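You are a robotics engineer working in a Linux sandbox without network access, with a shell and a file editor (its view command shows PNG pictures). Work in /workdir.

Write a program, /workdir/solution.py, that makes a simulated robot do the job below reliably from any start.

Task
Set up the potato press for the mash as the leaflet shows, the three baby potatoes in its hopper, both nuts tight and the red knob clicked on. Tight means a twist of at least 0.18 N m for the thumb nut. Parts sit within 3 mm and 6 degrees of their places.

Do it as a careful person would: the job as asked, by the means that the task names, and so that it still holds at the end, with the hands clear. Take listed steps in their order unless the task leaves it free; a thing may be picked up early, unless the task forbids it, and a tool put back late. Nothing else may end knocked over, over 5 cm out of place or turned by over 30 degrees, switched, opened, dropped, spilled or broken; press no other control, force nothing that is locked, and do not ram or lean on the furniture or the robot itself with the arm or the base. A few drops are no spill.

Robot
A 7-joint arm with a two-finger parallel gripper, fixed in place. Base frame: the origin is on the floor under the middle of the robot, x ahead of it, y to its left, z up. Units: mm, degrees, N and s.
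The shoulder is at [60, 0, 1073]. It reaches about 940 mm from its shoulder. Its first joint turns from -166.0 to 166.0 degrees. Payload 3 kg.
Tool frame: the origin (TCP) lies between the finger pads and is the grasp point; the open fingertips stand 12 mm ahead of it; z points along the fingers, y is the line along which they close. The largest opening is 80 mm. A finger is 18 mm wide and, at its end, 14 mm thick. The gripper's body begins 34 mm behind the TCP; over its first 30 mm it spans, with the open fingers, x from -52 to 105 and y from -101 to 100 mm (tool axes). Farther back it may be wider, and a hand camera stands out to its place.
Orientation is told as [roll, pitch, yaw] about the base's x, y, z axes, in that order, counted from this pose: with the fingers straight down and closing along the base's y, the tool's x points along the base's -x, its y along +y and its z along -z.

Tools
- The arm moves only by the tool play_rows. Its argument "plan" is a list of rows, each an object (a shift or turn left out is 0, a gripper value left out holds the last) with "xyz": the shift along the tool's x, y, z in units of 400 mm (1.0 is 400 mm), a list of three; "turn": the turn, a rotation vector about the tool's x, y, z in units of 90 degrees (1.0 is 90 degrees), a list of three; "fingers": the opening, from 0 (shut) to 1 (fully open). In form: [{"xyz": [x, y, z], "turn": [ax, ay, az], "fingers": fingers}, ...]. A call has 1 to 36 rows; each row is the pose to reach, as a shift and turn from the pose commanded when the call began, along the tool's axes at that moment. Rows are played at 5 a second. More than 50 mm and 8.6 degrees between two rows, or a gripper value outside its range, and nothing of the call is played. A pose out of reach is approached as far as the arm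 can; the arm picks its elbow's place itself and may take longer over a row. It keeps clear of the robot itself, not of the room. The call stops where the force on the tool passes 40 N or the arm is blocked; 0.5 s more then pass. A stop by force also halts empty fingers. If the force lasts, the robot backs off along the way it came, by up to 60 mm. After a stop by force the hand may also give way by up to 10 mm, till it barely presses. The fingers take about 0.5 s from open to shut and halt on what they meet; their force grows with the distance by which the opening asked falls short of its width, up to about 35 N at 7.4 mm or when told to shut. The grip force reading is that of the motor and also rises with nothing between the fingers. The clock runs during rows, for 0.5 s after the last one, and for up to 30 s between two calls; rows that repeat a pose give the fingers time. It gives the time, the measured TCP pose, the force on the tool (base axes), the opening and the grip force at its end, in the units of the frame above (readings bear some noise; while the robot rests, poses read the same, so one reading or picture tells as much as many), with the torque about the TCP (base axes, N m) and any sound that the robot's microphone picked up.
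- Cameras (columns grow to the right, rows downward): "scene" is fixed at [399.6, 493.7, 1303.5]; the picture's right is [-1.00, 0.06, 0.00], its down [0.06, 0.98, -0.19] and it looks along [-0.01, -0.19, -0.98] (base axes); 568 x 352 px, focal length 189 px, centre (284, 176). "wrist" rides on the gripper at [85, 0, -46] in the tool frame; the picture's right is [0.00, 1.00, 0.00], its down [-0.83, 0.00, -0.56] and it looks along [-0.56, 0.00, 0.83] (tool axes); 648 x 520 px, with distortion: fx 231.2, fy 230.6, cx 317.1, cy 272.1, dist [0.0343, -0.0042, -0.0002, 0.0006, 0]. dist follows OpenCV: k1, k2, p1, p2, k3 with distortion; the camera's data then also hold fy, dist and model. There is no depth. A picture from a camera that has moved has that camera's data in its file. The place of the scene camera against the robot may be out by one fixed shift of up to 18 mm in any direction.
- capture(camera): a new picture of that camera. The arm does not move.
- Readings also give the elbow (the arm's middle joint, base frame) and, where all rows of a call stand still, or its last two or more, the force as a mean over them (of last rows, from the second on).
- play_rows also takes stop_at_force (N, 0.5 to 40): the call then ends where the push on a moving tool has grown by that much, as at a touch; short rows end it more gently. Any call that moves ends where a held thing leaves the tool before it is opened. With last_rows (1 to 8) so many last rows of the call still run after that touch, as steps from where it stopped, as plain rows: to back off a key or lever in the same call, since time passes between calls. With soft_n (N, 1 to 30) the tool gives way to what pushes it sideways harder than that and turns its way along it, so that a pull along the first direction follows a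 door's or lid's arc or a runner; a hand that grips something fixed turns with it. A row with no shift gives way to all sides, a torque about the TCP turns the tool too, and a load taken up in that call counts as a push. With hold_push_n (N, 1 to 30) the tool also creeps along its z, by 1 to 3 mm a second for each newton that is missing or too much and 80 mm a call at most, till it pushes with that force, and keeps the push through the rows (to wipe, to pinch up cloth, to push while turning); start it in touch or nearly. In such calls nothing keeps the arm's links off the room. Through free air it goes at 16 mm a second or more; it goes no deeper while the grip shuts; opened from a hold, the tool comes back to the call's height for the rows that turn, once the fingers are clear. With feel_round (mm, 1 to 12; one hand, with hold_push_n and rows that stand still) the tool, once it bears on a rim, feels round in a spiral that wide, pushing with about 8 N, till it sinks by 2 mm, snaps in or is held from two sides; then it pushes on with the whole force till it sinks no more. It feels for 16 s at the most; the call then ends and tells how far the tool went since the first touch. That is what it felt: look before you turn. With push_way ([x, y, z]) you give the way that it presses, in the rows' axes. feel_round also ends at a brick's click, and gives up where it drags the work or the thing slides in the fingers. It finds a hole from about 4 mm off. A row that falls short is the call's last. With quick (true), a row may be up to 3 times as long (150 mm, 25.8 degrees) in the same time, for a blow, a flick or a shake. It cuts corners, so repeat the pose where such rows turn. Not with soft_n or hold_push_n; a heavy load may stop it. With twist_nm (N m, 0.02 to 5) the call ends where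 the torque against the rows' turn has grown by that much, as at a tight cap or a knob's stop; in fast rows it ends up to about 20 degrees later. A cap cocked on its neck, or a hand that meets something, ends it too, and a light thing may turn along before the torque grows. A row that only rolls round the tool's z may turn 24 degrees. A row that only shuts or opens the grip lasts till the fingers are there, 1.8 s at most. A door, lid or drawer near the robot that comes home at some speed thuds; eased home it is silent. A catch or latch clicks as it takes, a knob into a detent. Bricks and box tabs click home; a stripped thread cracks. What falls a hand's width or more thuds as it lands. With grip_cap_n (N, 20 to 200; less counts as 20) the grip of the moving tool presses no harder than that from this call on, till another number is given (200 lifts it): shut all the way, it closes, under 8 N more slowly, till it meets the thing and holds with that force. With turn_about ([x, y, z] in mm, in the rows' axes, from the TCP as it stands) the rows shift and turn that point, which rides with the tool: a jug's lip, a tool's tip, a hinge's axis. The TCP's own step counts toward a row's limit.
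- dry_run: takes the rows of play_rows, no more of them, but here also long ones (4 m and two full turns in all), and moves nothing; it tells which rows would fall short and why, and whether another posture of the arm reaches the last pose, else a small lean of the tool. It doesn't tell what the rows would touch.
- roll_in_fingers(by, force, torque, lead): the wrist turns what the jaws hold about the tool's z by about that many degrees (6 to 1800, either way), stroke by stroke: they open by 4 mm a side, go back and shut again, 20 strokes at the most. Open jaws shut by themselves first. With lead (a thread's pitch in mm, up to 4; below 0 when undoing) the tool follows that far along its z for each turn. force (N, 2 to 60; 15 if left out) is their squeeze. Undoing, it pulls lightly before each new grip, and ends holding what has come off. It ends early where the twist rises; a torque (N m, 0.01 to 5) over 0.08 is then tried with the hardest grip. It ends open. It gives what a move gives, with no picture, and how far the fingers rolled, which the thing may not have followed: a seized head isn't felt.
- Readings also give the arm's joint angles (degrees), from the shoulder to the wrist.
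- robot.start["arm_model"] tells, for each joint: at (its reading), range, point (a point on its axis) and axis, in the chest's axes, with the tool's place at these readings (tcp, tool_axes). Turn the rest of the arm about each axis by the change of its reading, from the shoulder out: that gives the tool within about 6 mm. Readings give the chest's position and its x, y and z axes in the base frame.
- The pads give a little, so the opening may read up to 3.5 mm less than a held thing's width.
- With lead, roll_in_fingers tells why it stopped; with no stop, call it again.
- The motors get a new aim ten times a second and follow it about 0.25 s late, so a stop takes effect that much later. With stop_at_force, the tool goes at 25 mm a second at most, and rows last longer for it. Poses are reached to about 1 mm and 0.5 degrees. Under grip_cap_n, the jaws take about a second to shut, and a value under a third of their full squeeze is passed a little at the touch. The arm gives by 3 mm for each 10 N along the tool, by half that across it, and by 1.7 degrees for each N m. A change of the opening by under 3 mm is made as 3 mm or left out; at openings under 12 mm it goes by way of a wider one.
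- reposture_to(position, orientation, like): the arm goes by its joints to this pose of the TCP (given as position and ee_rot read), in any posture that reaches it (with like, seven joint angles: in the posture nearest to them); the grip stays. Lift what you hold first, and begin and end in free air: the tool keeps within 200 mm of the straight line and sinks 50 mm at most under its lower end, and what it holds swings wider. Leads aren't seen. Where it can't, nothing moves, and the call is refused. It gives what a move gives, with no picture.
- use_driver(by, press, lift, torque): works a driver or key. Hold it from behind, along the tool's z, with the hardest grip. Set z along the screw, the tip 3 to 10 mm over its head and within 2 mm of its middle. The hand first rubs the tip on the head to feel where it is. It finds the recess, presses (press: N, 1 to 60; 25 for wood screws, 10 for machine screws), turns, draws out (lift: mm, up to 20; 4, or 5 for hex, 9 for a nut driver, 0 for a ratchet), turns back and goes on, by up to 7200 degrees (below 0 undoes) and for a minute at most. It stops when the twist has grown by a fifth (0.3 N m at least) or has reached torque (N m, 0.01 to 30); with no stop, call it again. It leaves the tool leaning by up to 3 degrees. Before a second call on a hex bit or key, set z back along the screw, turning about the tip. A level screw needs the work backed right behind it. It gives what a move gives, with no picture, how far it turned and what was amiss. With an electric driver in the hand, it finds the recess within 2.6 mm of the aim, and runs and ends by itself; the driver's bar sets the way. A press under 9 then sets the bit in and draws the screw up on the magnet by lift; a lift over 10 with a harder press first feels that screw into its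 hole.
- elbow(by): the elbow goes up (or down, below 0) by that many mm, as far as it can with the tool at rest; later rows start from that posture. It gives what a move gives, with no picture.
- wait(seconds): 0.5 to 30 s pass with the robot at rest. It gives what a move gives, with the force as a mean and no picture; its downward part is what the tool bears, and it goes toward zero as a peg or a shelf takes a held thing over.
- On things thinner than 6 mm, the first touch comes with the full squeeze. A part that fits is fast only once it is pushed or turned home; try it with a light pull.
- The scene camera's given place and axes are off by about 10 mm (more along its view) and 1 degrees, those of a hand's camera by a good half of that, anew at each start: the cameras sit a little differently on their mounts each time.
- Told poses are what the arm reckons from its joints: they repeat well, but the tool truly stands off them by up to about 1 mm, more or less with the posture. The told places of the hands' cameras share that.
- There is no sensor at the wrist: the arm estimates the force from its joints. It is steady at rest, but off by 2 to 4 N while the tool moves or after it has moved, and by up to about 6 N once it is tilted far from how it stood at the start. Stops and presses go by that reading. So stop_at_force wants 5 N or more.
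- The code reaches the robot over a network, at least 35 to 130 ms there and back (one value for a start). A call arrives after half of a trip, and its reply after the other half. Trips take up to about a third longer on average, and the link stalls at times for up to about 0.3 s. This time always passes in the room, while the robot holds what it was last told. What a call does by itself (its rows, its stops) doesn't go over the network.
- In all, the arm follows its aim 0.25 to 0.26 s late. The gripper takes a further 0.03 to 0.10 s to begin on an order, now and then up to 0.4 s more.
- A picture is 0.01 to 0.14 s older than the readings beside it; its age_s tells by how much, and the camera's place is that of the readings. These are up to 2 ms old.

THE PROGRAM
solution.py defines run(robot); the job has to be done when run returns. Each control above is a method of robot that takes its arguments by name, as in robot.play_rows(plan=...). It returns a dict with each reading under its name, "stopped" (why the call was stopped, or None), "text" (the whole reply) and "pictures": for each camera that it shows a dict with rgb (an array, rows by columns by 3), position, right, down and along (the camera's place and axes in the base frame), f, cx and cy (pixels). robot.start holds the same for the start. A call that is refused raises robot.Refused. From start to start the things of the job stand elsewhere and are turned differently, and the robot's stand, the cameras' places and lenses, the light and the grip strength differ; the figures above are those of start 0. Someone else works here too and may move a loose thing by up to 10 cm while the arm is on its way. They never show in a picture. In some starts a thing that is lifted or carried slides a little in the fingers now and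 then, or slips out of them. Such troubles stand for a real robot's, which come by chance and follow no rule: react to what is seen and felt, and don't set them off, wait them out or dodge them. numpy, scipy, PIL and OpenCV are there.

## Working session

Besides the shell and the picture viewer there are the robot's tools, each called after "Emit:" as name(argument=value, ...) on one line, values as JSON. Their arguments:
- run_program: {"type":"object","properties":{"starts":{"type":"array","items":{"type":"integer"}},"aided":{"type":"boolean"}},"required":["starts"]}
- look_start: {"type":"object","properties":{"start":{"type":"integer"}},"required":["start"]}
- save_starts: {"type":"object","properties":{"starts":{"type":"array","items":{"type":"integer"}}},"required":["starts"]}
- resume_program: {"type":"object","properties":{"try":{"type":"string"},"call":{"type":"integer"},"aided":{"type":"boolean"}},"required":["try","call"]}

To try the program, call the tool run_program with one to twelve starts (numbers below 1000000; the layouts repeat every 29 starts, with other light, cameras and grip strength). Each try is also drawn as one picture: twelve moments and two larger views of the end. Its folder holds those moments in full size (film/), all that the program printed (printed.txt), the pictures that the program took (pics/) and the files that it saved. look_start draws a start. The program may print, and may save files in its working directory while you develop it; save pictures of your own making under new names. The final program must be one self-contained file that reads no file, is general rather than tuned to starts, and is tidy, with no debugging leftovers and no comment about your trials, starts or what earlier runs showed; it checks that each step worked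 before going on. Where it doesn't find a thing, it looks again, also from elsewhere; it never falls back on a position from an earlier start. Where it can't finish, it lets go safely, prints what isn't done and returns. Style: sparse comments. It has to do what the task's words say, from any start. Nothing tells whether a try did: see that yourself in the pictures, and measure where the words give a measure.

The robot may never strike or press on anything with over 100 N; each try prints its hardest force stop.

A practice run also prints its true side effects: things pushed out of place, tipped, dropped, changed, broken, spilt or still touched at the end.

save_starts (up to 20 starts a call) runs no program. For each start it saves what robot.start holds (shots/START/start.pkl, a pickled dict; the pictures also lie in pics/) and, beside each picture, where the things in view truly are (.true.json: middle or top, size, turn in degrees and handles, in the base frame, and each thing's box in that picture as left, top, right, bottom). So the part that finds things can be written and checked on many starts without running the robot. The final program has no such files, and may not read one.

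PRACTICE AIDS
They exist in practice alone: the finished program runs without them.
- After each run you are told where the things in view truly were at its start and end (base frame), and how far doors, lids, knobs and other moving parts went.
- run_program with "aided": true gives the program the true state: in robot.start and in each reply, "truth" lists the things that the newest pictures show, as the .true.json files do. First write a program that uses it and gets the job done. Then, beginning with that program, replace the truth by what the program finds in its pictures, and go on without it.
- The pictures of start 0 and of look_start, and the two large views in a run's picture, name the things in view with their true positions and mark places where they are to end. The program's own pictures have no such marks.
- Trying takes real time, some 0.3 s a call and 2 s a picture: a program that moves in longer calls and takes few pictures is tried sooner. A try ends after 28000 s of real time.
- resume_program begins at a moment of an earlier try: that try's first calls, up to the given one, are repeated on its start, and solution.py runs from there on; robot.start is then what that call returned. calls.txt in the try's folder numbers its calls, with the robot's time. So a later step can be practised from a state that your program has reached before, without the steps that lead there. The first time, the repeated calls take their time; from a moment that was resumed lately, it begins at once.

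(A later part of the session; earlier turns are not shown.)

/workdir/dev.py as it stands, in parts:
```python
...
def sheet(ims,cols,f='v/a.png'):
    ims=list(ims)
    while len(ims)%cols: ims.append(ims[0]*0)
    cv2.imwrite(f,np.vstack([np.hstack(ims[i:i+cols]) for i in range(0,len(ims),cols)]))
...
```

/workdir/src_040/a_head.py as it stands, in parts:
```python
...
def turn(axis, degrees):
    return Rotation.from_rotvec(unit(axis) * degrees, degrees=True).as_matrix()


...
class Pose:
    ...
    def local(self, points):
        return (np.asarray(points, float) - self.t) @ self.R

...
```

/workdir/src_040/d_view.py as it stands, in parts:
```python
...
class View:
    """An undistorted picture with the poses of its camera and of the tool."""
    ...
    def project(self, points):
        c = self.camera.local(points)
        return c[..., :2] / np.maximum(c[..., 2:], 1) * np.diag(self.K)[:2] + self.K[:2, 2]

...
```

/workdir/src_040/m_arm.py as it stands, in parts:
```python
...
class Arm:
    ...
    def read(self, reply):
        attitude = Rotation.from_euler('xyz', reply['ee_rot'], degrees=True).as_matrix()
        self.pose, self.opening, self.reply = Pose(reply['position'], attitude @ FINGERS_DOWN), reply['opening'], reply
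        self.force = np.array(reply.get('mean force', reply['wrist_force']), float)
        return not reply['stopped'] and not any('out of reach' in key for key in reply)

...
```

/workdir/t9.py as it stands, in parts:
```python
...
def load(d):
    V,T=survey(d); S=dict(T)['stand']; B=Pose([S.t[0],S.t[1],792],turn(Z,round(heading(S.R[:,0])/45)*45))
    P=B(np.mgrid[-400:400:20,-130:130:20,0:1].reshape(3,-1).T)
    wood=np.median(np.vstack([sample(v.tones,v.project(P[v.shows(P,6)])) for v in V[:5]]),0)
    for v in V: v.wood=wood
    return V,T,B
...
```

Emit:
run_program(starts=[234,235,236,237,238,239,240,241,242,243,244,245], aided=false)

```text
start 234: the program ran to its end; ended at 1124 s after 524 calls; force stops 0; side effects: none; picture: runs/041_start234/film.png
truly, at the start (base frame, mm): catch bowl middle [798.0, 503.0, 815.0], turned 93.0 degrees; black spacer middle [613.0, -62.0, 820.0], turned -22.0 degrees; black spacer middle [608.0, -3.0, 820.0], turned 35.0 degrees; hopper cradle middle [823.0, -115.0, 797.0], turned -90.0 degrees; steel hopper middle [818.0, 295.0, 829.0], turned -90.0 degrees; ricing disc middle [643.0, 517.0, 804.0], turned 35.0 degrees; boiled baby potato middle [640.0, 355.0, 806.0], turned -92.0 degrees; boiled baby potato middle [705.0, 301.0, 806.0], turned -22.0 degrees; boiled baby potato middle [657.0, 259.0, 806.0], turned 47.0 degrees; plunger middle [763.0, -265.0, 838.0], turned -90.0 degrees; cross bar middle [716.0, -105.0, 798.0], turned -90.0 degrees; guide bush middle [648.0, -155.0, 801.0], turned -90.0 degrees; thumb nut middle [648.0, -218.0, 799.0], turned -90.0 degrees; thumb nut middle [624.0, -329.0, 792.0], turned 107.0 degrees; palm knob middle [776.0, -377.0, 793.0], turned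 -12.0 degrees
truly, at the end (base frame, mm): catch bowl middle [748.0, 100.0, 829.0], turned 66.0 degrees; black spacer middle [748.0, 24.0, 834.0], turned -23.0 degrees; black spacer middle [748.0, 176.0, 834.0], turned 54.0 degrees; hopper cradle middle [748.0, 100.0, 867.0], turned -90.0 degrees; steel hopper middle [747.0, 100.0, 901.0], turned -105.0 degrees; plunger middle [749.0, 100.0, 957.0], turned -59.0 degrees; cross bar middle [748.0, 100.0, 955.0], turned -90.0 degrees; guide bush middle [749.0, 100.0, 960.0], turned -60.0 degrees; thumb nut middle [747.0, 24.0, 968.0], turned -47.0 degrees; thumb nut middle [748.0, 176.0, 968.0], turned 66.0 degrees; palm knob middle [751.0, 101.0, 1006.0], turned 29.0 degrees; press stand middle [748.0, 100.0, 881.0], turned -90.0 degrees; long pastry board middle [748.0, 100.0, 786.0], turned -90.0 degrees; measuring jug middle [996.0, -34.0, 833.0], turned -65.0 degrees

start 235: the program ran to its end; ended at 1098 s after 530 calls; force stops 0; side effects: none; picture: runs/041_start235/film.png
truly, at the start (base frame, mm): catch bowl middle [203.0, 820.0, 812.0], turned -53.0 degrees; black spacer middle [590.0, 458.0, 820.0], turned 29.0 degrees; black spacer middle [418.0, 299.0, 820.0], turned 176.0 degrees; hopper cradle middle [663.0, 359.0, 797.0], turned -45.0 degrees; steel hopper middle [370.0, 646.0, 829.0], turned -45.0 degrees; ricing disc middle [102.0, 705.0, 803.0], turned -141.0 degrees; boiled baby potato middle [201.0, 562.0, 806.0], turned -47.0 degrees; boiled baby potato middle [285.0, 570.0, 806.0], turned 23.0 degrees; boiled baby potato middle [281.0, 506.0, 806.0], turned 92.0 degrees; plunger middle [727.0, 211.0, 838.0], turned -45.0 degrees; cross bar middle [580.0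, 291.0, 798.0], turned -45.0 degrees; guide bush middle [475.0, 283.0, 801.0], turned -116.0 degrees; thumb nut middle [759.0, 124.0, 787.0], turned -151.0 degrees; thumb nut middle [723.0, 69.0, 787.0], turned 127.0 degrees; palm knob middle [795.0, 280.0, 805.0], turned -45.0 degrees
truly, at the end (base frame, mm): catch bowl middle [458.0, 458.0, 829.0], turned -97.0 degrees; black spacer middle [511.0, 405.0, 834.0], turned 165.0 degrees; hopper cradle middle [458.0, 459.0, 867.0], turned -45.0 degrees; steel hopper middle [459.0, 459.0, 901.0], turned -49.0 degrees; plunger middle [459.0, 459.0, 956.0], turned -10.0 degrees; cross bar middle [458.0, 458.0, 955.0], turned -45.0 degrees; guide bush middle [459.0, 459.0, 960.0], turned -104.0 degrees; thumb nut middle [404.0, 512.0, 968.0], turned -138.0 degrees; thumb nut middle [512.0, 405.0, 968.0], turned 166.0 degrees; palm knob middle [459.0, 459.0, 1005.0], turned 9.0 degrees; press stand middle [458.0, 458.0, 881.0], turned -45.0 degrees; long pastry board middle [458.0, 458.0, 786.0], turned -45.0 degrees; measuring jug middle [728.0, 539.0, 833.0], turned -20.0 degrees

start 236: the program ran to its end; ended at 1060 s after 476 calls; force stops 0; side effects: none; picture: runs/041_start236/film.png
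truly, at the start (base frame, mm): catch bowl middle [763.0, 295.0, 815.0], turned -90.0 degrees; black spacer middle [594.0, -129.0, 820.0], turned 144.0 degrees; black spacer middle [598.0, -245.0, 820.0], turned -90.0 degrees; hopper cradle middle [773.0, -265.0, 797.0], turned -90.0 degrees; steel hopper middle [768.0, 145.0, 829.0], turned -90.0 degrees; ricing disc middle [636.0, 349.0, 804.0], turned -173.0 degrees; boiled baby potato middle [590.0, 205.0, 806.0], turned -92.0 degrees; boiled baby potato middle [655.0, 151.0, 806.0], turned -22.0 degrees; boiled baby potato middle [607.0, 109.0, 806.0], turned 47.0 degrees; plunger middle [718.0, -521.0, 826.0], turned -78.0 degrees; cross bar middle [666.0, -255.0, 798.0], turned -90.0 degrees; guide bush middle [576.0, -182.0, 801.0], turned 138.0 degrees; thumb nut middle [598.0, -368.0, 799.0], turned -90.0 degrees; thumb nut middle [598.0, -428.0, 799.0], turned -90.0 degrees; palm knob middle [600.0, -502.0, 793.0], turned -168.0 degrees; press stand middle [698.0, -50.0, 881.0], turned -90.0 degrees
truly, at the end (base frame, mm): catch bowl middle [699.0, -50.0, 829.0], turned -110.0 degrees; black spacer middle [698.0, 27.0, 834.0], turned 163.0 degrees; black spacer middle [697.0, -126.0, 834.0], turned -80.0 degrees; hopper cradle middle [698.0, -50.0, 867.0], turned -90.0 degrees; steel hopper middle [698.0, -50.0, 901.0], turned -101.0 degrees; plunger middle [698.0, -51.0, 956.0], turned -38.0 degrees; cross bar middle [698.0, -50.0, 955.0], turned -90.0 degrees; guide bush middle [698.0, -50.0, 960.0], turned 81.0 degrees; thumb nut middle [697.0, -126.0, 968.0], turned -37.0 degrees; thumb nut middle [698.0, 26.0, 968.0], turned -31.0 degrees; palm knob middle [698.0, -51.0, 1005.0], turned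 162.0 degrees; press stand middle [698.0, -50.0, 881.0], turned -90.0 degrees; long pastry board middle [698.0, -50.0, 786.0], turned -90.0 degrees; measuring jug middle [946.0, -184.0, 833.0], turned -65.0 degrees; press leaflet middle [979.0, 162.0, 913.0], turned -92.0 degrees

start 237: the program ran to its end; ended at 1069 s after 490 calls; force stops 0; side effects: none; picture: runs/041_start237/film.png
truly, at the start (base frame, mm): catch bowl middle [144.0, 827.0, 815.0], turned 36.0 degrees; black spacer middle [309.0, 367.0, 820.0], turned 66.0 degrees; black spacer middle [346.0, 334.0, 820.0], turned 4.0 degrees; hopper cradle middle [557.0, 395.0, 797.0], turned -45.0 degrees; steel hopper middle [264.0, 681.0, 829.0], turned -45.0 degrees; ricing disc middle [16.0, 693.0, 804.0], turned 35.0 degrees; boiled baby potato middle [95.0, 598.0, 806.0], turned -47.0 degrees; boiled baby potato middle [180.0, 605.0, 806.0], turned 23.0 degrees; boiled baby potato middle [176.0, 542.0, 806.0], turned 92.0 degrees; plunger middle [621.0, 246.0, 838.0], turned -45.0 degrees; cross bar middle [474.0, 326.0, 798.0], turned -45.0 degrees; guide bush middle [462.0, 243.0, 801.0], turned -45.0 degrees; thumb nut middle [555.0, 86.0, 790.0], turned -152.0 degrees; thumb nut middle [673.0, 141.0, 787.0], turned -163.0 degrees; palm knob middle [689.0, 315.0, 805.0], turned -45.0 degrees
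truly, at the end (base frame, mm): catch bowl middle [353.0, 494.0, 829.0], turned 21.0 degrees; black spacer middle [406.0, 439.0, 834.0], turned 61.0 degrees; hopper cradle middle [352.0, 493.0, 867.0], turned -45.0 degrees; steel hopper middle [352.0, 493.0, 901.0], turned -51.0 degrees; plunger middle [353.0, 493.0, 956.0], turned -9.0 degrees; cross bar middle [352.0, 493.0, 955.0], turned -45.0 degrees; guide bush middle [352.0, 493.0, 960.0], turned -64.0 degrees; thumb nut middle [298.0, 547.0, 968.0], turned -155.0 degrees; thumb nut middle [406.0, 439.0, 968.0], turned -115.0 degrees; palm knob middle [353.0, 493.0, 1005.0], turned 20.0 degrees; press stand middle [352.0, 493.0, 881.0], turned -45.0 degrees; long pastry board middle [352.0, 494.0, 786.0], turned -45.0 degrees; measuring jug middle [622.0, 574.0, 833.0], turned -20.0 degrees

start 238: the program ran to its end; ended at 1145 s after 524 calls; force stops 0; side effects: none; picture: runs/041_start238/film.png
truly, at the start (base frame, mm): catch bowl middle [225.0, 713.0, 815.0], turned -45.0 degrees; black spacer middle [400.0, 311.0, 820.0], turned 87.0 degrees; black spacer middle [703.0, 75.0, 808.0], turned -151.0 degrees; hopper cradle middle [628.0, 324.0, 797.0], turned -45.0 degrees; steel hopper middle [334.0, 610.0, 829.0], turned -45.0 degrees; ricing disc middle [71.0, 655.0, 804.0], turned 91.0 degrees; boiled baby potato middle [166.0, 527.0, 806.0], turned -47.0 degrees; boiled baby potato middle [250.0, 534.0, 806.0], turned 23.0 degrees; boiled baby potato middle [246.0, 471.0, 806.0], turned 92.0 degrees; plunger middle [692.0, 175.0, 838.0], turned -45.0 degrees; cross bar middle [545.0, 255.0, 798.0], turned -45.0 degrees; guide bush middle [646.0, 23.0, 790.0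], turned -155.0 degrees; thumb nut middle [577.0, 127.0, 799.0], turned -45.0 degrees; thumb nut middle [619.0, 85.0, 799.0], turned -45.0 degrees; palm knob middle [771.0, 121.0, 793.0], turned 130.0 degrees
truly, at the end (base frame, mm): catch bowl middle [423.0, 424.0, 829.0], turned -64.0 degrees; black spacer middle [369.0, 476.0, 834.0], turned 109.0 degrees; black spacer middle [477.0, 369.0, 834.0], turned -115.0 degrees; hopper cradle middle [423.0, 423.0, 867.0], turned -45.0 degrees; steel hopper middle [423.0, 423.0, 901.0], turned -39.0 degrees; plunger middle [424.0, 423.0, 956.0], turned -10.0 degrees; cross bar middle [423.0, 423.0, 955.0], turned -45.0 degrees; guide bush middle [423.0, 423.0, 960.0], turned 167.0 degrees; thumb nut middle [369.0, 477.0, 968.0], turned 15.0 degrees; thumb nut middle [476.0, 369.0, 968.0], turned 49.0 degrees; palm knob middle [424.0, 423.0, 1005.0], turned -125.0 degrees; press stand middle [423.0, 423.0, 881.0], turned -45.0 degrees; long pastry board middle [423.0, 423.0, 786.0], turned -45.0 degrees; measuring jug middle [692.0, 503.0, 833.0], turned -20.0 degrees; press leaflet middle [485.0, 792.0, 913.0], turned -39.0 degrees

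start 239: the program ran to its end; ended at 1205 s after 561 calls; force stops 0; side effects: none; picture: runs/041_start239/film.png
truly, at the start (base frame, mm): catch bowl middle [331.0, 748.0, 815.0], turned -45.0 degrees; black spacer middle [527.0, 291.0, 820.0], turned 62.0 degrees; black spacer middle [477.0, 334.0, 820.0], turned 130.0 degrees; hopper cradle middle [734.0, 359.0, 797.0], turned -45.0 degrees; steel hopper middle [441.0, 646.0, 829.0], turned -45.0 degrees; ricing disc middle [192.0, 695.0, 804.0], turned -25.0 degrees; boiled baby potato middle [272.0, 562.0, 806.0], turned -47.0 degrees; boiled baby potato middle [356.0, 569.0, 806.0], turned 23.0 degrees; boiled baby potato middle [352.0, 506.0, 806.0], turned 92.0 degrees; plunger middle [798.0, 211.0, 838.0], turned -45.0 degrees; cross bar middle [651.0, 291.0, 798.0], turned -45.0 degrees; guide bush middle [639.0, 207.0, 801.0], turned -45.0 degrees; thumb nut middle [745.0, 62.0, 787.0], turned 180.0 degrees; thumb nut middle [858.0, 145.0, 787.0], turned -161.0 degrees; palm knob middle [866.0, 279.0, 805.0], turned -45.0 degrees; press stand middle [529.0, 458.0, 881.0], turned -45.0 degrees
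truly, at the end (base frame, mm): catch bowl middle [529.0, 459.0, 829.0], turned -55.0 degrees; black spacer middle [582.0, 404.0, 834.0], turned 74.0 degrees; black spacer middle [474.0, 511.0, 834.0], turned 144.0 degrees; hopper cradle middle [528.0, 458.0, 867.0], turned 135.0 degrees; steel hopper middle [528.0, 458.0, 901.0], turned -39.0 degrees; plunger middle [529.0, 456.0, 955.0], turned -19.0 degrees; cross bar middle [528.0, 458.0, 955.0], turned -45.0 degrees; guide bush middle [529.0, 457.0, 961.0], turned -15.0 degrees; thumb nut middle [582.0, 404.0, 968.0], turned 152.0 degrees; thumb nut middle [474.0, 511.0, 968.0], turned -53.0 degrees; palm knob middle [530.0, 454.0, 1004.0], turned -20.0 degrees; press stand middle [528.0, 458.0, 881.0], turned -45.0 degrees; long pastry board middle [529.0, 458.0, 786.0], turned -45.0 degrees; measuring jug middle [799.0, 539.0, 833.0], turned -20.0 degrees

start 240: the program ran to its end; ended at 1114 s after 548 calls; force stops 0; side effects: none; picture: runs/041_start240/film.png
truly, at the start (base frame, mm): catch bowl middle [225.0, 783.0, 815.0], turned -45.0 degrees; black spacer middle [384.0, 351.0, 820.0], turned 131.0 degrees; black spacer middle [447.0, 272.0, 820.0], turned 150.0 degrees; hopper cradle middle [628.0, 395.0, 797.0], turned -45.0 degrees; steel hopper middle [334.0, 681.0, 829.0], turned -45.0 degrees; ricing disc middle [112.0, 692.0, 804.0], turned -45.0 degrees; boiled baby potato middle [166.0, 598.0, 806.0], turned -47.0 degrees; boiled baby potato middle [250.0, 605.0, 806.0], turned 23.0 degrees; boiled baby potato middle [246.0, 542.0, 806.0], turned 92.0 degrees; plunger middle [692.0, 246.0, 838.0], turned -45.0 degrees; cross bar middle [545.0, 326.0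, 798.0], turned -45.0 degrees; guide bush middle [443.0, 335.0, 801.0], turned 125.0 degrees; thumb nut middle [577.0, 198.0, 799.0], turned -45.0 degrees; thumb nut middle [669.0, 112.0, 787.0], turned -64.0 degrees; palm knob middle [760.0, 315.0, 805.0], turned -45.0 degrees
truly, at the end (base frame, mm): catch bowl middle [423.0, 495.0, 829.0], turned -63.0 degrees; black spacer middle [370.0, 548.0, 834.0], turned 147.0 degrees; black spacer middle [477.0, 439.0, 834.0], turned 168.0 degrees; hopper cradle middle [423.0, 494.0, 867.0], turned -45.0 degrees; steel hopper middle [423.0, 494.0, 901.0], turned -50.0 degrees; plunger middle [423.0, 495.0, 956.0], turned -16.0 degrees; cross bar middle [423.0, 494.0, 955.0], turned -45.0 degrees; guide bush middle [423.0, 494.0, 960.0], turned 135.0 degrees; thumb nut middle [477.0, 440.0, 968.0], turned 10.0 degrees; thumb nut middle [370.0, 548.0, 968.0], turned 10.0 degrees; palm knob middle [423.0, 495.0, 1005.0], turned 10.0 degrees; press stand middle [423.0, 494.0, 881.0], turned -45.0 degrees; long pastry board middle [423.0, 494.0, 786.0], turned -45.0 degrees; measuring jug middle [692.0, 574.0, 833.0], turned -20.0 degrees; press leaflet middle [475.0, 870.0, 913.0], turned -55.0 degrees

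start 241: the program ran to its end; ended at 1137 s after 524 calls; force stops 0; side effects: none; picture: runs/041_start241/film.png
truly, at the start (base frame, mm): catch bowl middle [232.0, 714.0, 815.0], turned -130.0 degrees; black spacer middle [506.0, 223.0, 820.0], turned 58.0 degrees; black spacer middle [439.0, 251.0, 820.0], turned 167.0 degrees; hopper cradle middle [663.0, 288.0, 797.0], turned -45.0 degrees; steel hopper middle [370.0, 575.0, 829.0], turned -45.0 degrees; ricing disc middle [124.0, 629.0, 804.0], turned 71.0 degrees; boiled baby potato middle [201.0, 491.0, 806.0], turned -47.0 degrees; boiled baby potato middle [286.0, 499.0, 806.0], turned 23.0 degrees; boiled baby potato middle [282.0, 436.0, 806.0], turned 92.0 degrees; plunger middle [727.0, 140.0, 838.0], turned -45.0 degrees; cross bar middle [581.0, 220.0, 798.0], turned -45.0 degrees; guide bush middle [568.0, 136.0, 801.0], turned -45.0 degrees; thumb nut middle [699.0, -30.0, 787.0], turned 136.0 degrees; thumb nut middle [750.0, 28.0, 787.0], turned 12.0 degrees; palm knob middle [814.0, 93.0, 793.0], turned -48.0 degrees
truly, at the end (base frame, mm): catch bowl middle [458.0, 388.0, 829.0], turned -158.0 degrees; black spacer middle [404.0, 442.0, 834.0], turned 72.0 degrees; black spacer middle [512.0, 334.0, 834.0], turned 150.0 degrees; hopper cradle middle [458.0, 388.0, 867.0], turned -45.0 degrees; steel hopper middle [459.0, 387.0, 901.0], turned -50.0 degrees; plunger middle [459.0, 388.0, 956.0], turned -20.0 degrees; cross bar middle [458.0, 387.0, 955.0], turned -45.0 degrees; guide bush middle [459.0, 388.0, 960.0], turned -15.0 degrees; thumb nut middle [512.0, 333.0, 968.0], turned -151.0 degrees; thumb nut middle [404.0, 441.0, 968.0], turned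 54.0 degrees; palm knob middle [459.0, 388.0, 1005.0], turned -18.0 degrees; press stand middle [458.0, 387.0, 881.0], turned -45.0 degrees; long pastry board middle [458.0, 387.0, 786.0], turned -45.0 degrees; measuring jug middle [728.0, 468.0, 833.0], turned -20.0 degrees

start 242: the program ran to its end; ended at 1050 s after 477 calls; force stops 0; side effects: none; picture: runs/041_start242/film.png
truly, at the start (base frame, mm): catch bowl middle [225.0, 783.0, 815.0], turned -45.0 degrees; black spacer middle [432.0, 322.0, 820.0], turned -36.0 degrees; black spacer middle [490.0, 285.0, 820.0], turned -45.0 degrees; hopper cradle middle [628.0, 395.0, 797.0], turned -45.0 degrees; steel hopper middle [334.0, 681.0, 829.0], turned -45.0 degrees; ricing disc middle [93.0, 710.0, 804.0], turned 147.0 degrees; boiled baby potato middle [166.0, 598.0, 806.0], turned -47.0 degrees; boiled baby potato middle [250.0, 605.0, 806.0], turned 23.0 degrees; boiled baby potato middle [246.0, 542.0, 806.0], turned 92.0 degrees; plunger middle [692.0, 246.0, 838.0], turned -45.0 degrees; cross bar middle [545.0, 326.0, 798.0], turned -45.0 degrees; guide bush middle [380.0, 345.0, 801.0], turned -123.0 degrees; thumb nut middle [710.0, 120.0, 787.0], turned 70.0 degrees; thumb nut middle [811.0, 223.0, 787.0], turned 29.0 degrees; palm knob middle [760.0, 315.0, 805.0], turned -45.0 degrees
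truly, at the end (base frame, mm): catch bowl middle [423.0, 495.0, 829.0], turned -62.0 degrees; black spacer middle [369.0, 548.0, 834.0], turned -21.0 degrees; black spacer middle [476.0, 440.0, 834.0], turned -30.0 degrees; hopper cradle middle [422.0, 494.0, 867.0], turned -45.0 degrees; steel hopper middle [423.0, 494.0, 901.0], turned -51.0 degrees; plunger middle [423.0, 494.0, 956.0], turned -20.0 degrees; cross bar middle [423.0, 494.0, 955.0], turned -45.0 degrees; guide bush middle [423.0, 494.0, 960.0], turned -113.0 degrees; thumb nut middle [477.0, 440.0, 968.0], turned 130.0 degrees; thumb nut middle [369.0, 548.0, 968.0], turned 104.0 degrees; palm knob middle [423.0, 495.0, 1005.0], turned 10.0 degrees; press stand middle [423.0, 494.0, 881.0], turned -45.0 degrees; long pastry board middle [423.0, 494.0, 786.0], turned -45.0 degrees; measuring jug middle [692.0, 574.0, 833.0], turned -20.0 degrees

start 243: the program ran to its end; ended at 1105 s after 510 calls; force stops 0; side effects: none; picture: runs/041_start243/film.png
truly, at the start (base frame, mm): catch bowl middle [225.0, 642.0, 815.0], turned -45.0 degrees; black spacer middle [406.0, 173.0, 820.0], turned 104.0 degrees; black spacer middle [402.0, 227.0, 820.0], turned -19.0 degrees; hopper cradle middle [628.0, 253.0, 797.0], turned -45.0 degrees; steel hopper middle [334.0, 540.0, 829.0], turned -45.0 degrees; ricing disc middle [112.0, 550.0, 804.0], turned -45.0 degrees; boiled baby potato middle [166.0, 456.0, 806.0], turned -47.0 degrees; boiled baby potato middle [250.0, 463.0, 806.0], turned 23.0 degrees; boiled baby potato middle [246.0, 400.0, 806.0], turned 92.0 degrees; plunger middle [692.0, 105.0, 838.0], turned -45.0 degrees; cross bar middle [545.0, 185.0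, 798.0], turned -45.0 degrees; guide bush middle [766.0, 30.0, 790.0], turned 134.0 degrees; thumb nut middle [639.0, -40.0, 790.0], turned -126.0 degrees; thumb nut middle [707.0, 1.0, 787.0], turned -100.0 degrees; palm knob middle [760.0, 173.0, 805.0], turned -45.0 degrees; press stand middle [423.0, 352.0, 881.0], turned -45.0 degrees
truly, at the end (base frame, mm): catch bowl middle [424.0, 353.0, 829.0], turned -56.0 degrees; black spacer middle [477.0, 298.0, 834.0], turned -17.0 degrees; hopper cradle middle [423.0, 353.0, 867.0], turned -45.0 degrees; steel hopper middle [423.0, 352.0, 901.0], turned -51.0 degrees; plunger middle [423.0, 353.0, 956.0], turned -11.0 degrees; cross bar middle [423.0, 352.0, 955.0], turned -45.0 degrees; guide bush middle [423.0, 353.0, 960.0], turned 169.0 degrees; thumb nut middle [370.0, 406.0, 968.0], turned -158.0 degrees; thumb nut middle [477.0, 298.0, 968.0], turned -111.0 degrees; palm knob middle [422.0, 353.0, 1005.0], turned 0.0 degrees; press stand middle [423.0, 352.0, 881.0], turned -45.0 degrees; long pastry board middle [423.0, 352.0, 786.0], turned -45.0 degrees; measuring jug middle [692.0, 433.0, 833.0], turned -20.0 degrees

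start 244: the program ran to its end; ended at 1050 s after 543 calls; force stops 0; side effects: none; picture: runs/041_start244/film.png
truly, at the start (base frame, mm): catch bowl middle [295.0, 784.0, 815.0], turned -45.0 degrees; black spacer middle [450.0, 366.0, 820.0], turned 6.0 degrees; black spacer middle [520.0, 299.0, 820.0], turned 149.0 degrees; hopper cradle middle [698.0, 395.0, 797.0], turned -45.0 degrees; steel hopper middle [405.0, 681.0, 829.0], turned -45.0 degrees; ricing disc middle [143.0, 684.0, 804.0], turned -128.0 degrees; boiled baby potato middle [236.0, 598.0, 806.0], turned -47.0 degrees; boiled baby potato middle [321.0, 605.0, 806.0], turned 23.0 degrees; boiled baby potato middle [317.0, 542.0, 806.0], turned 92.0 degrees; plunger middle [762.0, 246.0, 838.0], turned -45.0 degrees; cross bar middle [616.0, 326.0, 798.0], turned -45.0 degrees; guide bush middle [603.0, 243.0, 801.0], turned -45.0 degrees; thumb nut middle [873.0, 227.0, 787.0], turned -107.0 degrees; thumb nut middle [757.0, 98.0, 787.0], turned 150.0 degrees; palm knob middle [797.0, 147.0, 793.0], turned 128.0 degrees
truly, at the end (base frame, mm): catch bowl middle [495.0, 493.0, 829.0], turned -65.0 degrees; black spacer middle [547.0, 440.0, 834.0], turned 1.0 degrees; black spacer middle [440.0, 547.0, 834.0], turned 175.0 degrees; hopper cradle middle [495.0, 494.0, 867.0], turned -45.0 degrees; steel hopper middle [495.0, 494.0, 901.0], turned -39.0 degrees; plunger middle [494.0, 494.0, 955.0], turned -8.0 degrees; cross bar middle [494.0, 494.0, 955.0], turned -45.0 degrees; guide bush middle [493.0, 494.0, 960.0], turned -19.0 degrees; thumb nut middle [943.0, 263.0, 787.0], turned -107.0 degrees; thumb nut middle [547.0, 440.0, 968.0], turned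 -141.0 degrees; palm knob middle [797.0, 147.0, 793.0], turned 128.0 degrees; press stand middle [494.0, 494.0, 881.0], turned -45.0 degrees; long pastry board middle [493.0, 494.0, 786.0], turned -45.0 degrees
Stopped, as there is no way to move the nut. Not done: nut, knob

start 245: the program ran to its end; ended at 1112 s after 493 calls; force stops 0; side effects: none; picture: runs/041_start245/film.png
truly, at the start (base frame, mm): catch bowl middle [243.0, 783.0, 813.0], turned -145.0 degrees; black spacer middle [484.0, 233.0, 820.0], turned -122.0 degrees; black spacer middle [456.0, 285.0, 820.0], turned 12.0 degrees; hopper cradle middle [699.0, 324.0, 797.0], turned -45.0 degrees; steel hopper middle [405.0, 610.0, 829.0], turned -45.0 degrees; ricing disc middle [182.0, 621.0, 804.0], turned -45.0 degrees; boiled baby potato middle [237.0, 527.0, 806.0], turned -47.0 degrees; boiled baby potato middle [321.0, 534.0, 806.0], turned 23.0 degrees; boiled baby potato middle [317.0, 471.0, 806.0], turned 92.0 degrees; plunger middle [778.0, 37.0, 826.0], turned 60.0 degrees; cross bar middle [616.0, 255.0, 798.0], turned -45.0 degrees; guide bush middle [603.0, 172.0, 801.0], turned -45.0 degrees; thumb nut middle [843.0, 99.0, 787.0], turned 168.0 degrees; thumb nut middle [690.0, 85.0, 799.0], turned -45.0 degrees; palm knob middle [831.0, 244.0, 805.0], turned -45.0 degrees; press stand middle [494.0, 423.0, 881.0], turned -45.0 degrees
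truly, at the end (base frame, mm): catch bowl middle [494.0, 423.0, 829.0], turned 140.0 degrees; black spacer middle [440.0, 477.0, 834.0], turned -99.0 degrees; black spacer middle [548.0, 369.0, 834.0], turned 16.0 degrees; hopper cradle middle [494.0, 423.0, 867.0], turned -45.0 degrees; steel hopper middle [494.0, 423.0, 901.0], turned -49.0 degrees; plunger middle [494.0, 423.0, 956.0], turned 96.0 degrees; cross bar middle [494.0, 423.0, 955.0], turned -45.0 degrees; guide bush middle [494.0, 423.0, 960.0], turned -15.0 degrees; thumb nut middle [440.0, 477.0, 968.0], turned -140.0 degrees; thumb nut middle [547.0, 369.0, 968.0], turned 14.0 degrees; palm knob middle [494.0, 423.0, 1005.0], turned -10.0 degrees; press stand middle [494.0, 423.0, 881.0], turned -45.0 degrees; long pastry board middle [494.0, 423.0, 786.0], turned -45.0 degrees; measuring jug middle [763.0, 503.0, 833.0], turned -20.0 degrees
```

```bash
cd /workdir && cat > t49.py <<'EOF'
exec(open('dev.py').read())
d='runs/041_start244/pics/'
fs=sorted(glob.glob(d+'*_wrist.png'))
board=Pose((493,494,792),turn(Z,-45))
def V(f):
    j=json.load(open(f[:-4]+'.json')); j['rgb']=cv2.imread(f)[...,::-1]; return View(j)
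ims=[]
for f in fs[-5:-3]:
    v=V(f); im=np.ascontiguousarray(v.rgb[...,::-1]); im=cv2.resize(im,None,fx=1.3,fy=1.3)
    for u in range(0,620,10):
        q=v.project(board((u,np.clip(320-0.35*u,145,200),-12)))*1.3; cv2.circle(im,tuple(q.astype(int)),1,(255,0,255),-1)
    q=v.project(np.array([943,263,787.]))*1.3; cv2.circle(im,tuple(q.astype(int)),14,(0,0,255),1)
    ims.append(im)
sheet(ims,2)
print(board.local((943,263,787)), len(fs))
EOF
python3 t49.py
```

```text
[481.54 154.86  -5.  ] 123
```

View /workdir/v/a.png

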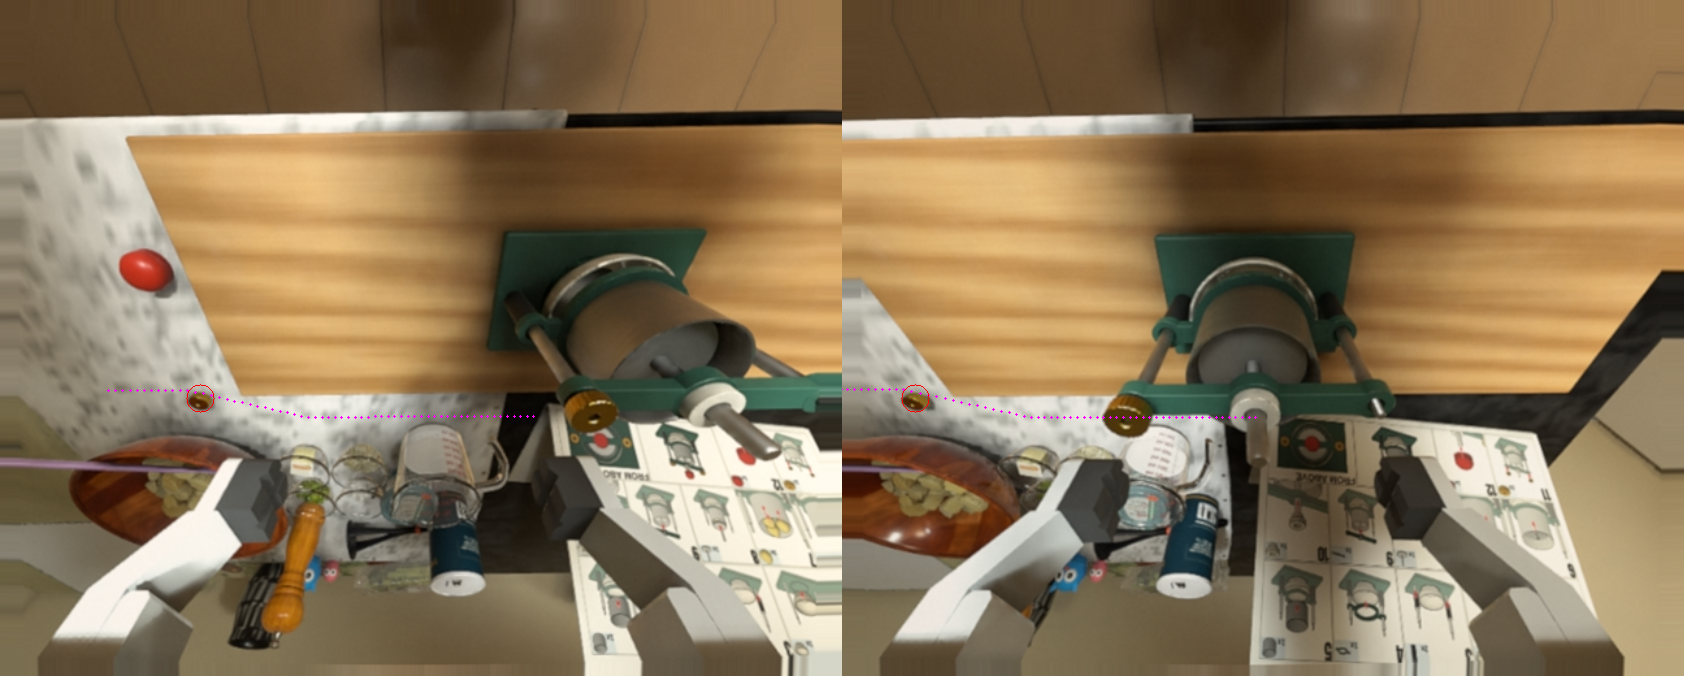

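```bash
cd /workdir && wc -l src/* solution.py && cat src/n_plan.py
```

```text
    84 src/a_head.py
    99 src/b_shapes.py
    78 src/c_parts.py
   180 src/d_view.py
    36 src/e_calib.py
   156 src/f_find.py
   126 src/m_arm.py
   174 src/n_plan.py
   410 src/p_job.py
   320 src/q_job.py
  1634 solution.py
  3297 total
# ---------------------------------------------------------------- grasps and clearance

@dataclass(eq=False)
class Thing:
    kind: str
    pose: Pose
    seated: bool = False
    doubtful: bool = False
    blocked: tuple = ()

    @property
    def shape(self):
        return SHAPES[self.kind]

    @property
    def hold(self):
        return HOLDS[self.kind]

    @property
    def tilt(self):
        return angle(self.pose.axis, Z)

    @property
    def middle(self):
        return self.pose(self.shape.middle)


@dataclass
class Hold:
    """Where a part is taken, in its own frame: the TCP stands `above` that point, and up to `give` more."""
    at: tuple
    width: float
    above: float = 0.0
    give: float = 4.0
    spins: tuple = tuple(range(0, 360, 10))
    slant: float = 0.0
    play: float = 9.0


PITCHES = [0] + [sign * pitch for pitch in (5, 10, 20, 28, 35, 42, 48, 55, 65, 75, 90, 105, 120, 135, 150) for sign in (-1, 1)]
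HOLDS = {
    'bowl': Hold((0, 55.9, 41), 3.5, slant=-10),
    'spacer': Hold((0, 0, 48), 20.6, give=6),
    'cradle': Hold((0, 47.8, 5), 12, 8, spins=tuple(s + e for s in range(-40, 41, 10) for e in (0, 180))),
    'hopper': Hold((0, 45.3, 67), 2.5),
    'disc': Hold((0, 0, 19), 7, 6, 2),
    'potato': Hold((0, 0, 14.5), 33, 2.5, 5, play=10),
    'plunger': Hold((0, 0, 74), 12),
    'bar': Hold((38, 0, 6), 17.6, 8, spins=(0, 180)),
    'bush': Hold((0, 0, 15), 30, 9, 2),
    'nut': Hold((0, 0, 9), 26.4, 7, 3, play=7),
    'knob': Hold((0, 0, 8), 41.5, 7, 5, play=7),
}


@functools.lru_cache(None)
def grasps(kind):
    """Tool poses in the part's frame, at all pitches at which the hand is clear of the part itself."""
    hold, found = HOLDS[kind], []
    boxes = hand_boxes(hold.width + 2 * hold.play)
    for side, pitch in itertools.product((0, 180), PITCHES):
        tool = Pose(hold.at, turn(X, hold.slant) @ pointing(side, pitch))
        inside = abs(tool.shifted(hold.above * Z).local(SHAPES[kind].points)[:, None] - boxes[:, 0]) < boxes[:, 1] + 2
        if not inside.all(2).any():
            found += [Pose(R=turn(Z, spin)) @ tool for spin in hold.spins]
    return found


@functools.lru_cache(None)
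def hand_cloud(opening):
    clouds = []
    for index, (middle, half) in enumerate(hand_boxes(opening)):
        half = half + (index >= 4) * 2
        axes = [np.linspace(-h, h, int(np.ceil(2 * h / (4.5 if index < 2 else 6.5))) + 1) for h in half]
        grid = np.stack(np.meshgrid(*axes), -1).reshape(-1, 3)
        clouds.append(middle + grid[(grid[:, 2] == half[2]) | (abs(grid[:, 0]) == half[0])])
    return np.vstack(clouds).astype(np.float32)


class Relief:
    """Heights of all that stands on the table, on a grid in the board's frame."""
    CELL, CORNER, SIZE = 2.0, np.array([-800.0, -500.0]), np.array([800, 500])
    LINK_RADIUS = 53.0

    def __init__(self, board, things):
        self.board = board
        u, v = self.CORNER[:, None, None] + (np.indices(self.SIZE) + 0.5) * self.CELL
        height = np.where((abs(u) < BOARD_HALF[0]) & (abs(v) < BOARD_HALF[1]), 0, -BOARD_THICK)
        # Keep out of the strip behind the board, where the leaflet and the kitchenware stand.
        height = np.where((u < 20) & (v > 160), np.minimum(1.8 * (v - 160), 280), height)
        height = np.where((u >= 20) & (v > np.clip(320 - 0.35 * u, 145, 200)), np.where(v > 260, 240, 105), height)
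        height = height.astype(np.float32)
        for thing in things:
            points = board.local(thing.pose(thing.shape.cloud))
            np.maximum.at(height, self.cells(points), points[:, 2])
        self.grown = [cv2.dilate(height, cv2.getStructuringElement(cv2.MORPH_ELLIPSE, (size, size))) + 1.5 for size in (3, 7, 13)]
        ball = self.LINK_RADIUS ** 2 - ((np.indices((13, 13)) - 6) ** 2).sum(0) * (5 * self.CELL) ** 2
        coarse = ndimage.maximum_filter(height, 5)[2::5, 2::5]
        self.for_links = ndimage.grey_dilation(coarse, footprint=ball > 0, structure=np.sqrt(abs(ball))).repeat(5, 0).repeat(5, 1)

    def cells(self, points):
        return tuple(np.moveaxis(np.clip((points[..., :2] - self.CORNER) / self.CELL, 0, self.SIZE - 1).astype(int), -1, 0))

    def rise(self, postures, opening, load=np.zeros((0, 3))):
        """How far each pose has to go up to be clear: just so, with a little room and with plenty."""
        cloud = np.vstack([hand_cloud(round(opening)), load], dtype=np.float32)
        R = (self.board.R.T @ postures.R).astype(np.float32)
        points = cloud @ R.swapaxes(1, 2) + self.board.local(postures.t)[:, None].astype(np.float32)
        links = self.board.local([postures.wrist + k * postures.hinge for k in (-15, 30, 75)]
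                                 + [postures.wrist + 60 * postures.hinge - k * postures.forearm for k in (50, 100, 150)])
        arm = (self.for_links[self.cells(links)] - links[..., 2]).max(0)
        cells = self.cells(points)
        return np.array([np.maximum((heights[cells] - points[..., 2]).max(1), arm + spare)
                         for heights, spare in zip(self.grown, (0, 7, 15))])

    def fit(self, postures, opening):
        """How far each pose has to go up, and a cost for how cramped it is then."""
        rise = np.maximum(self.rise(postures, opening), 0)
        return rise[0], [1.0, 0.5] @ np.minimum((rise[1:] - rise[0]) / 8, 1)


@dataclass
class Choice:
    cost: float = np.inf
    tool: Pose = None


def pick_choices(thing, relief):
    """The ways to take a thing where it is, best first."""
    hold = thing.hold
    tools = [(thing.pose @ tool).shifted(hold.above * Z) for tool in grasps(thing.kind)]
    tools = [tool for tool, fine in zip(tools, Postures(tools).fine) if fine]
    if not tools:
        return []
    postures = Postures(tools)
    rises, cramp = relief.fit(postures, hold.width + 2 * hold.play)
    cost = postures.strain + 0.05 * rises + cramp
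    for blocked in thing.blocked:
        cost += 3 * (dot(postures.R[:, :, 1], blocked.R[:, 1]) ** 2 > 0.9)
    give = hold.give + 4 * (thing.tilt > 80)
    return [Choice(cost[k], tools[k].shifted(Z * rises[k])) for k in cost.argsort() if rises[k] <= give]


def put_choice(thing, held, places, fall, relief):
    """The best tool pose that brings a thing (at `held` in the tool frame) to one of the places, or up to `fall` above."""
    tools = [place @ held.inverse() for place in places]
    rises, cramp = relief.fit(Postures(tools), thing.hold.width + 8)
    tools = [tool.shifted(Z * rise) for tool, rise in zip(tools, rises)]
    postures = Postures(tools)
    cost = np.where((rises <= fall) & postures.fine, postures.strain + rises / 50 + cramp, np.inf)
    return Choice(cost.min(), tools[cost.argmin()])


def plan_transfer(thing, picks, put):
    """The pick that is best together with what `put` makes of it."""
    best = Choice()
    for pick in picks:
        if pick.cost >= best.cost:
            break
        cost = pick.cost + put(pick.tool.inverse() @ thing.pose).cost
        if cost < best.cost:
            best = Choice(cost, pick.tool)
    return best


def spun(shape, pose, step=10):
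    """The poses that look the same as this one."""
    return [pose @ Pose(R=turn(Z, spin)) for spin in range(0, 360, step if shape.round else 180)]


def overlap(a, b):
    """The share of one thing that lies within another."""
    gaps = cKDTree(b.pose(b.shape.cloud)).query(a.pose(a.shape.cloud), distance_upper_bound=4)[0]
    return np.isfinite(gaps).mean()
```

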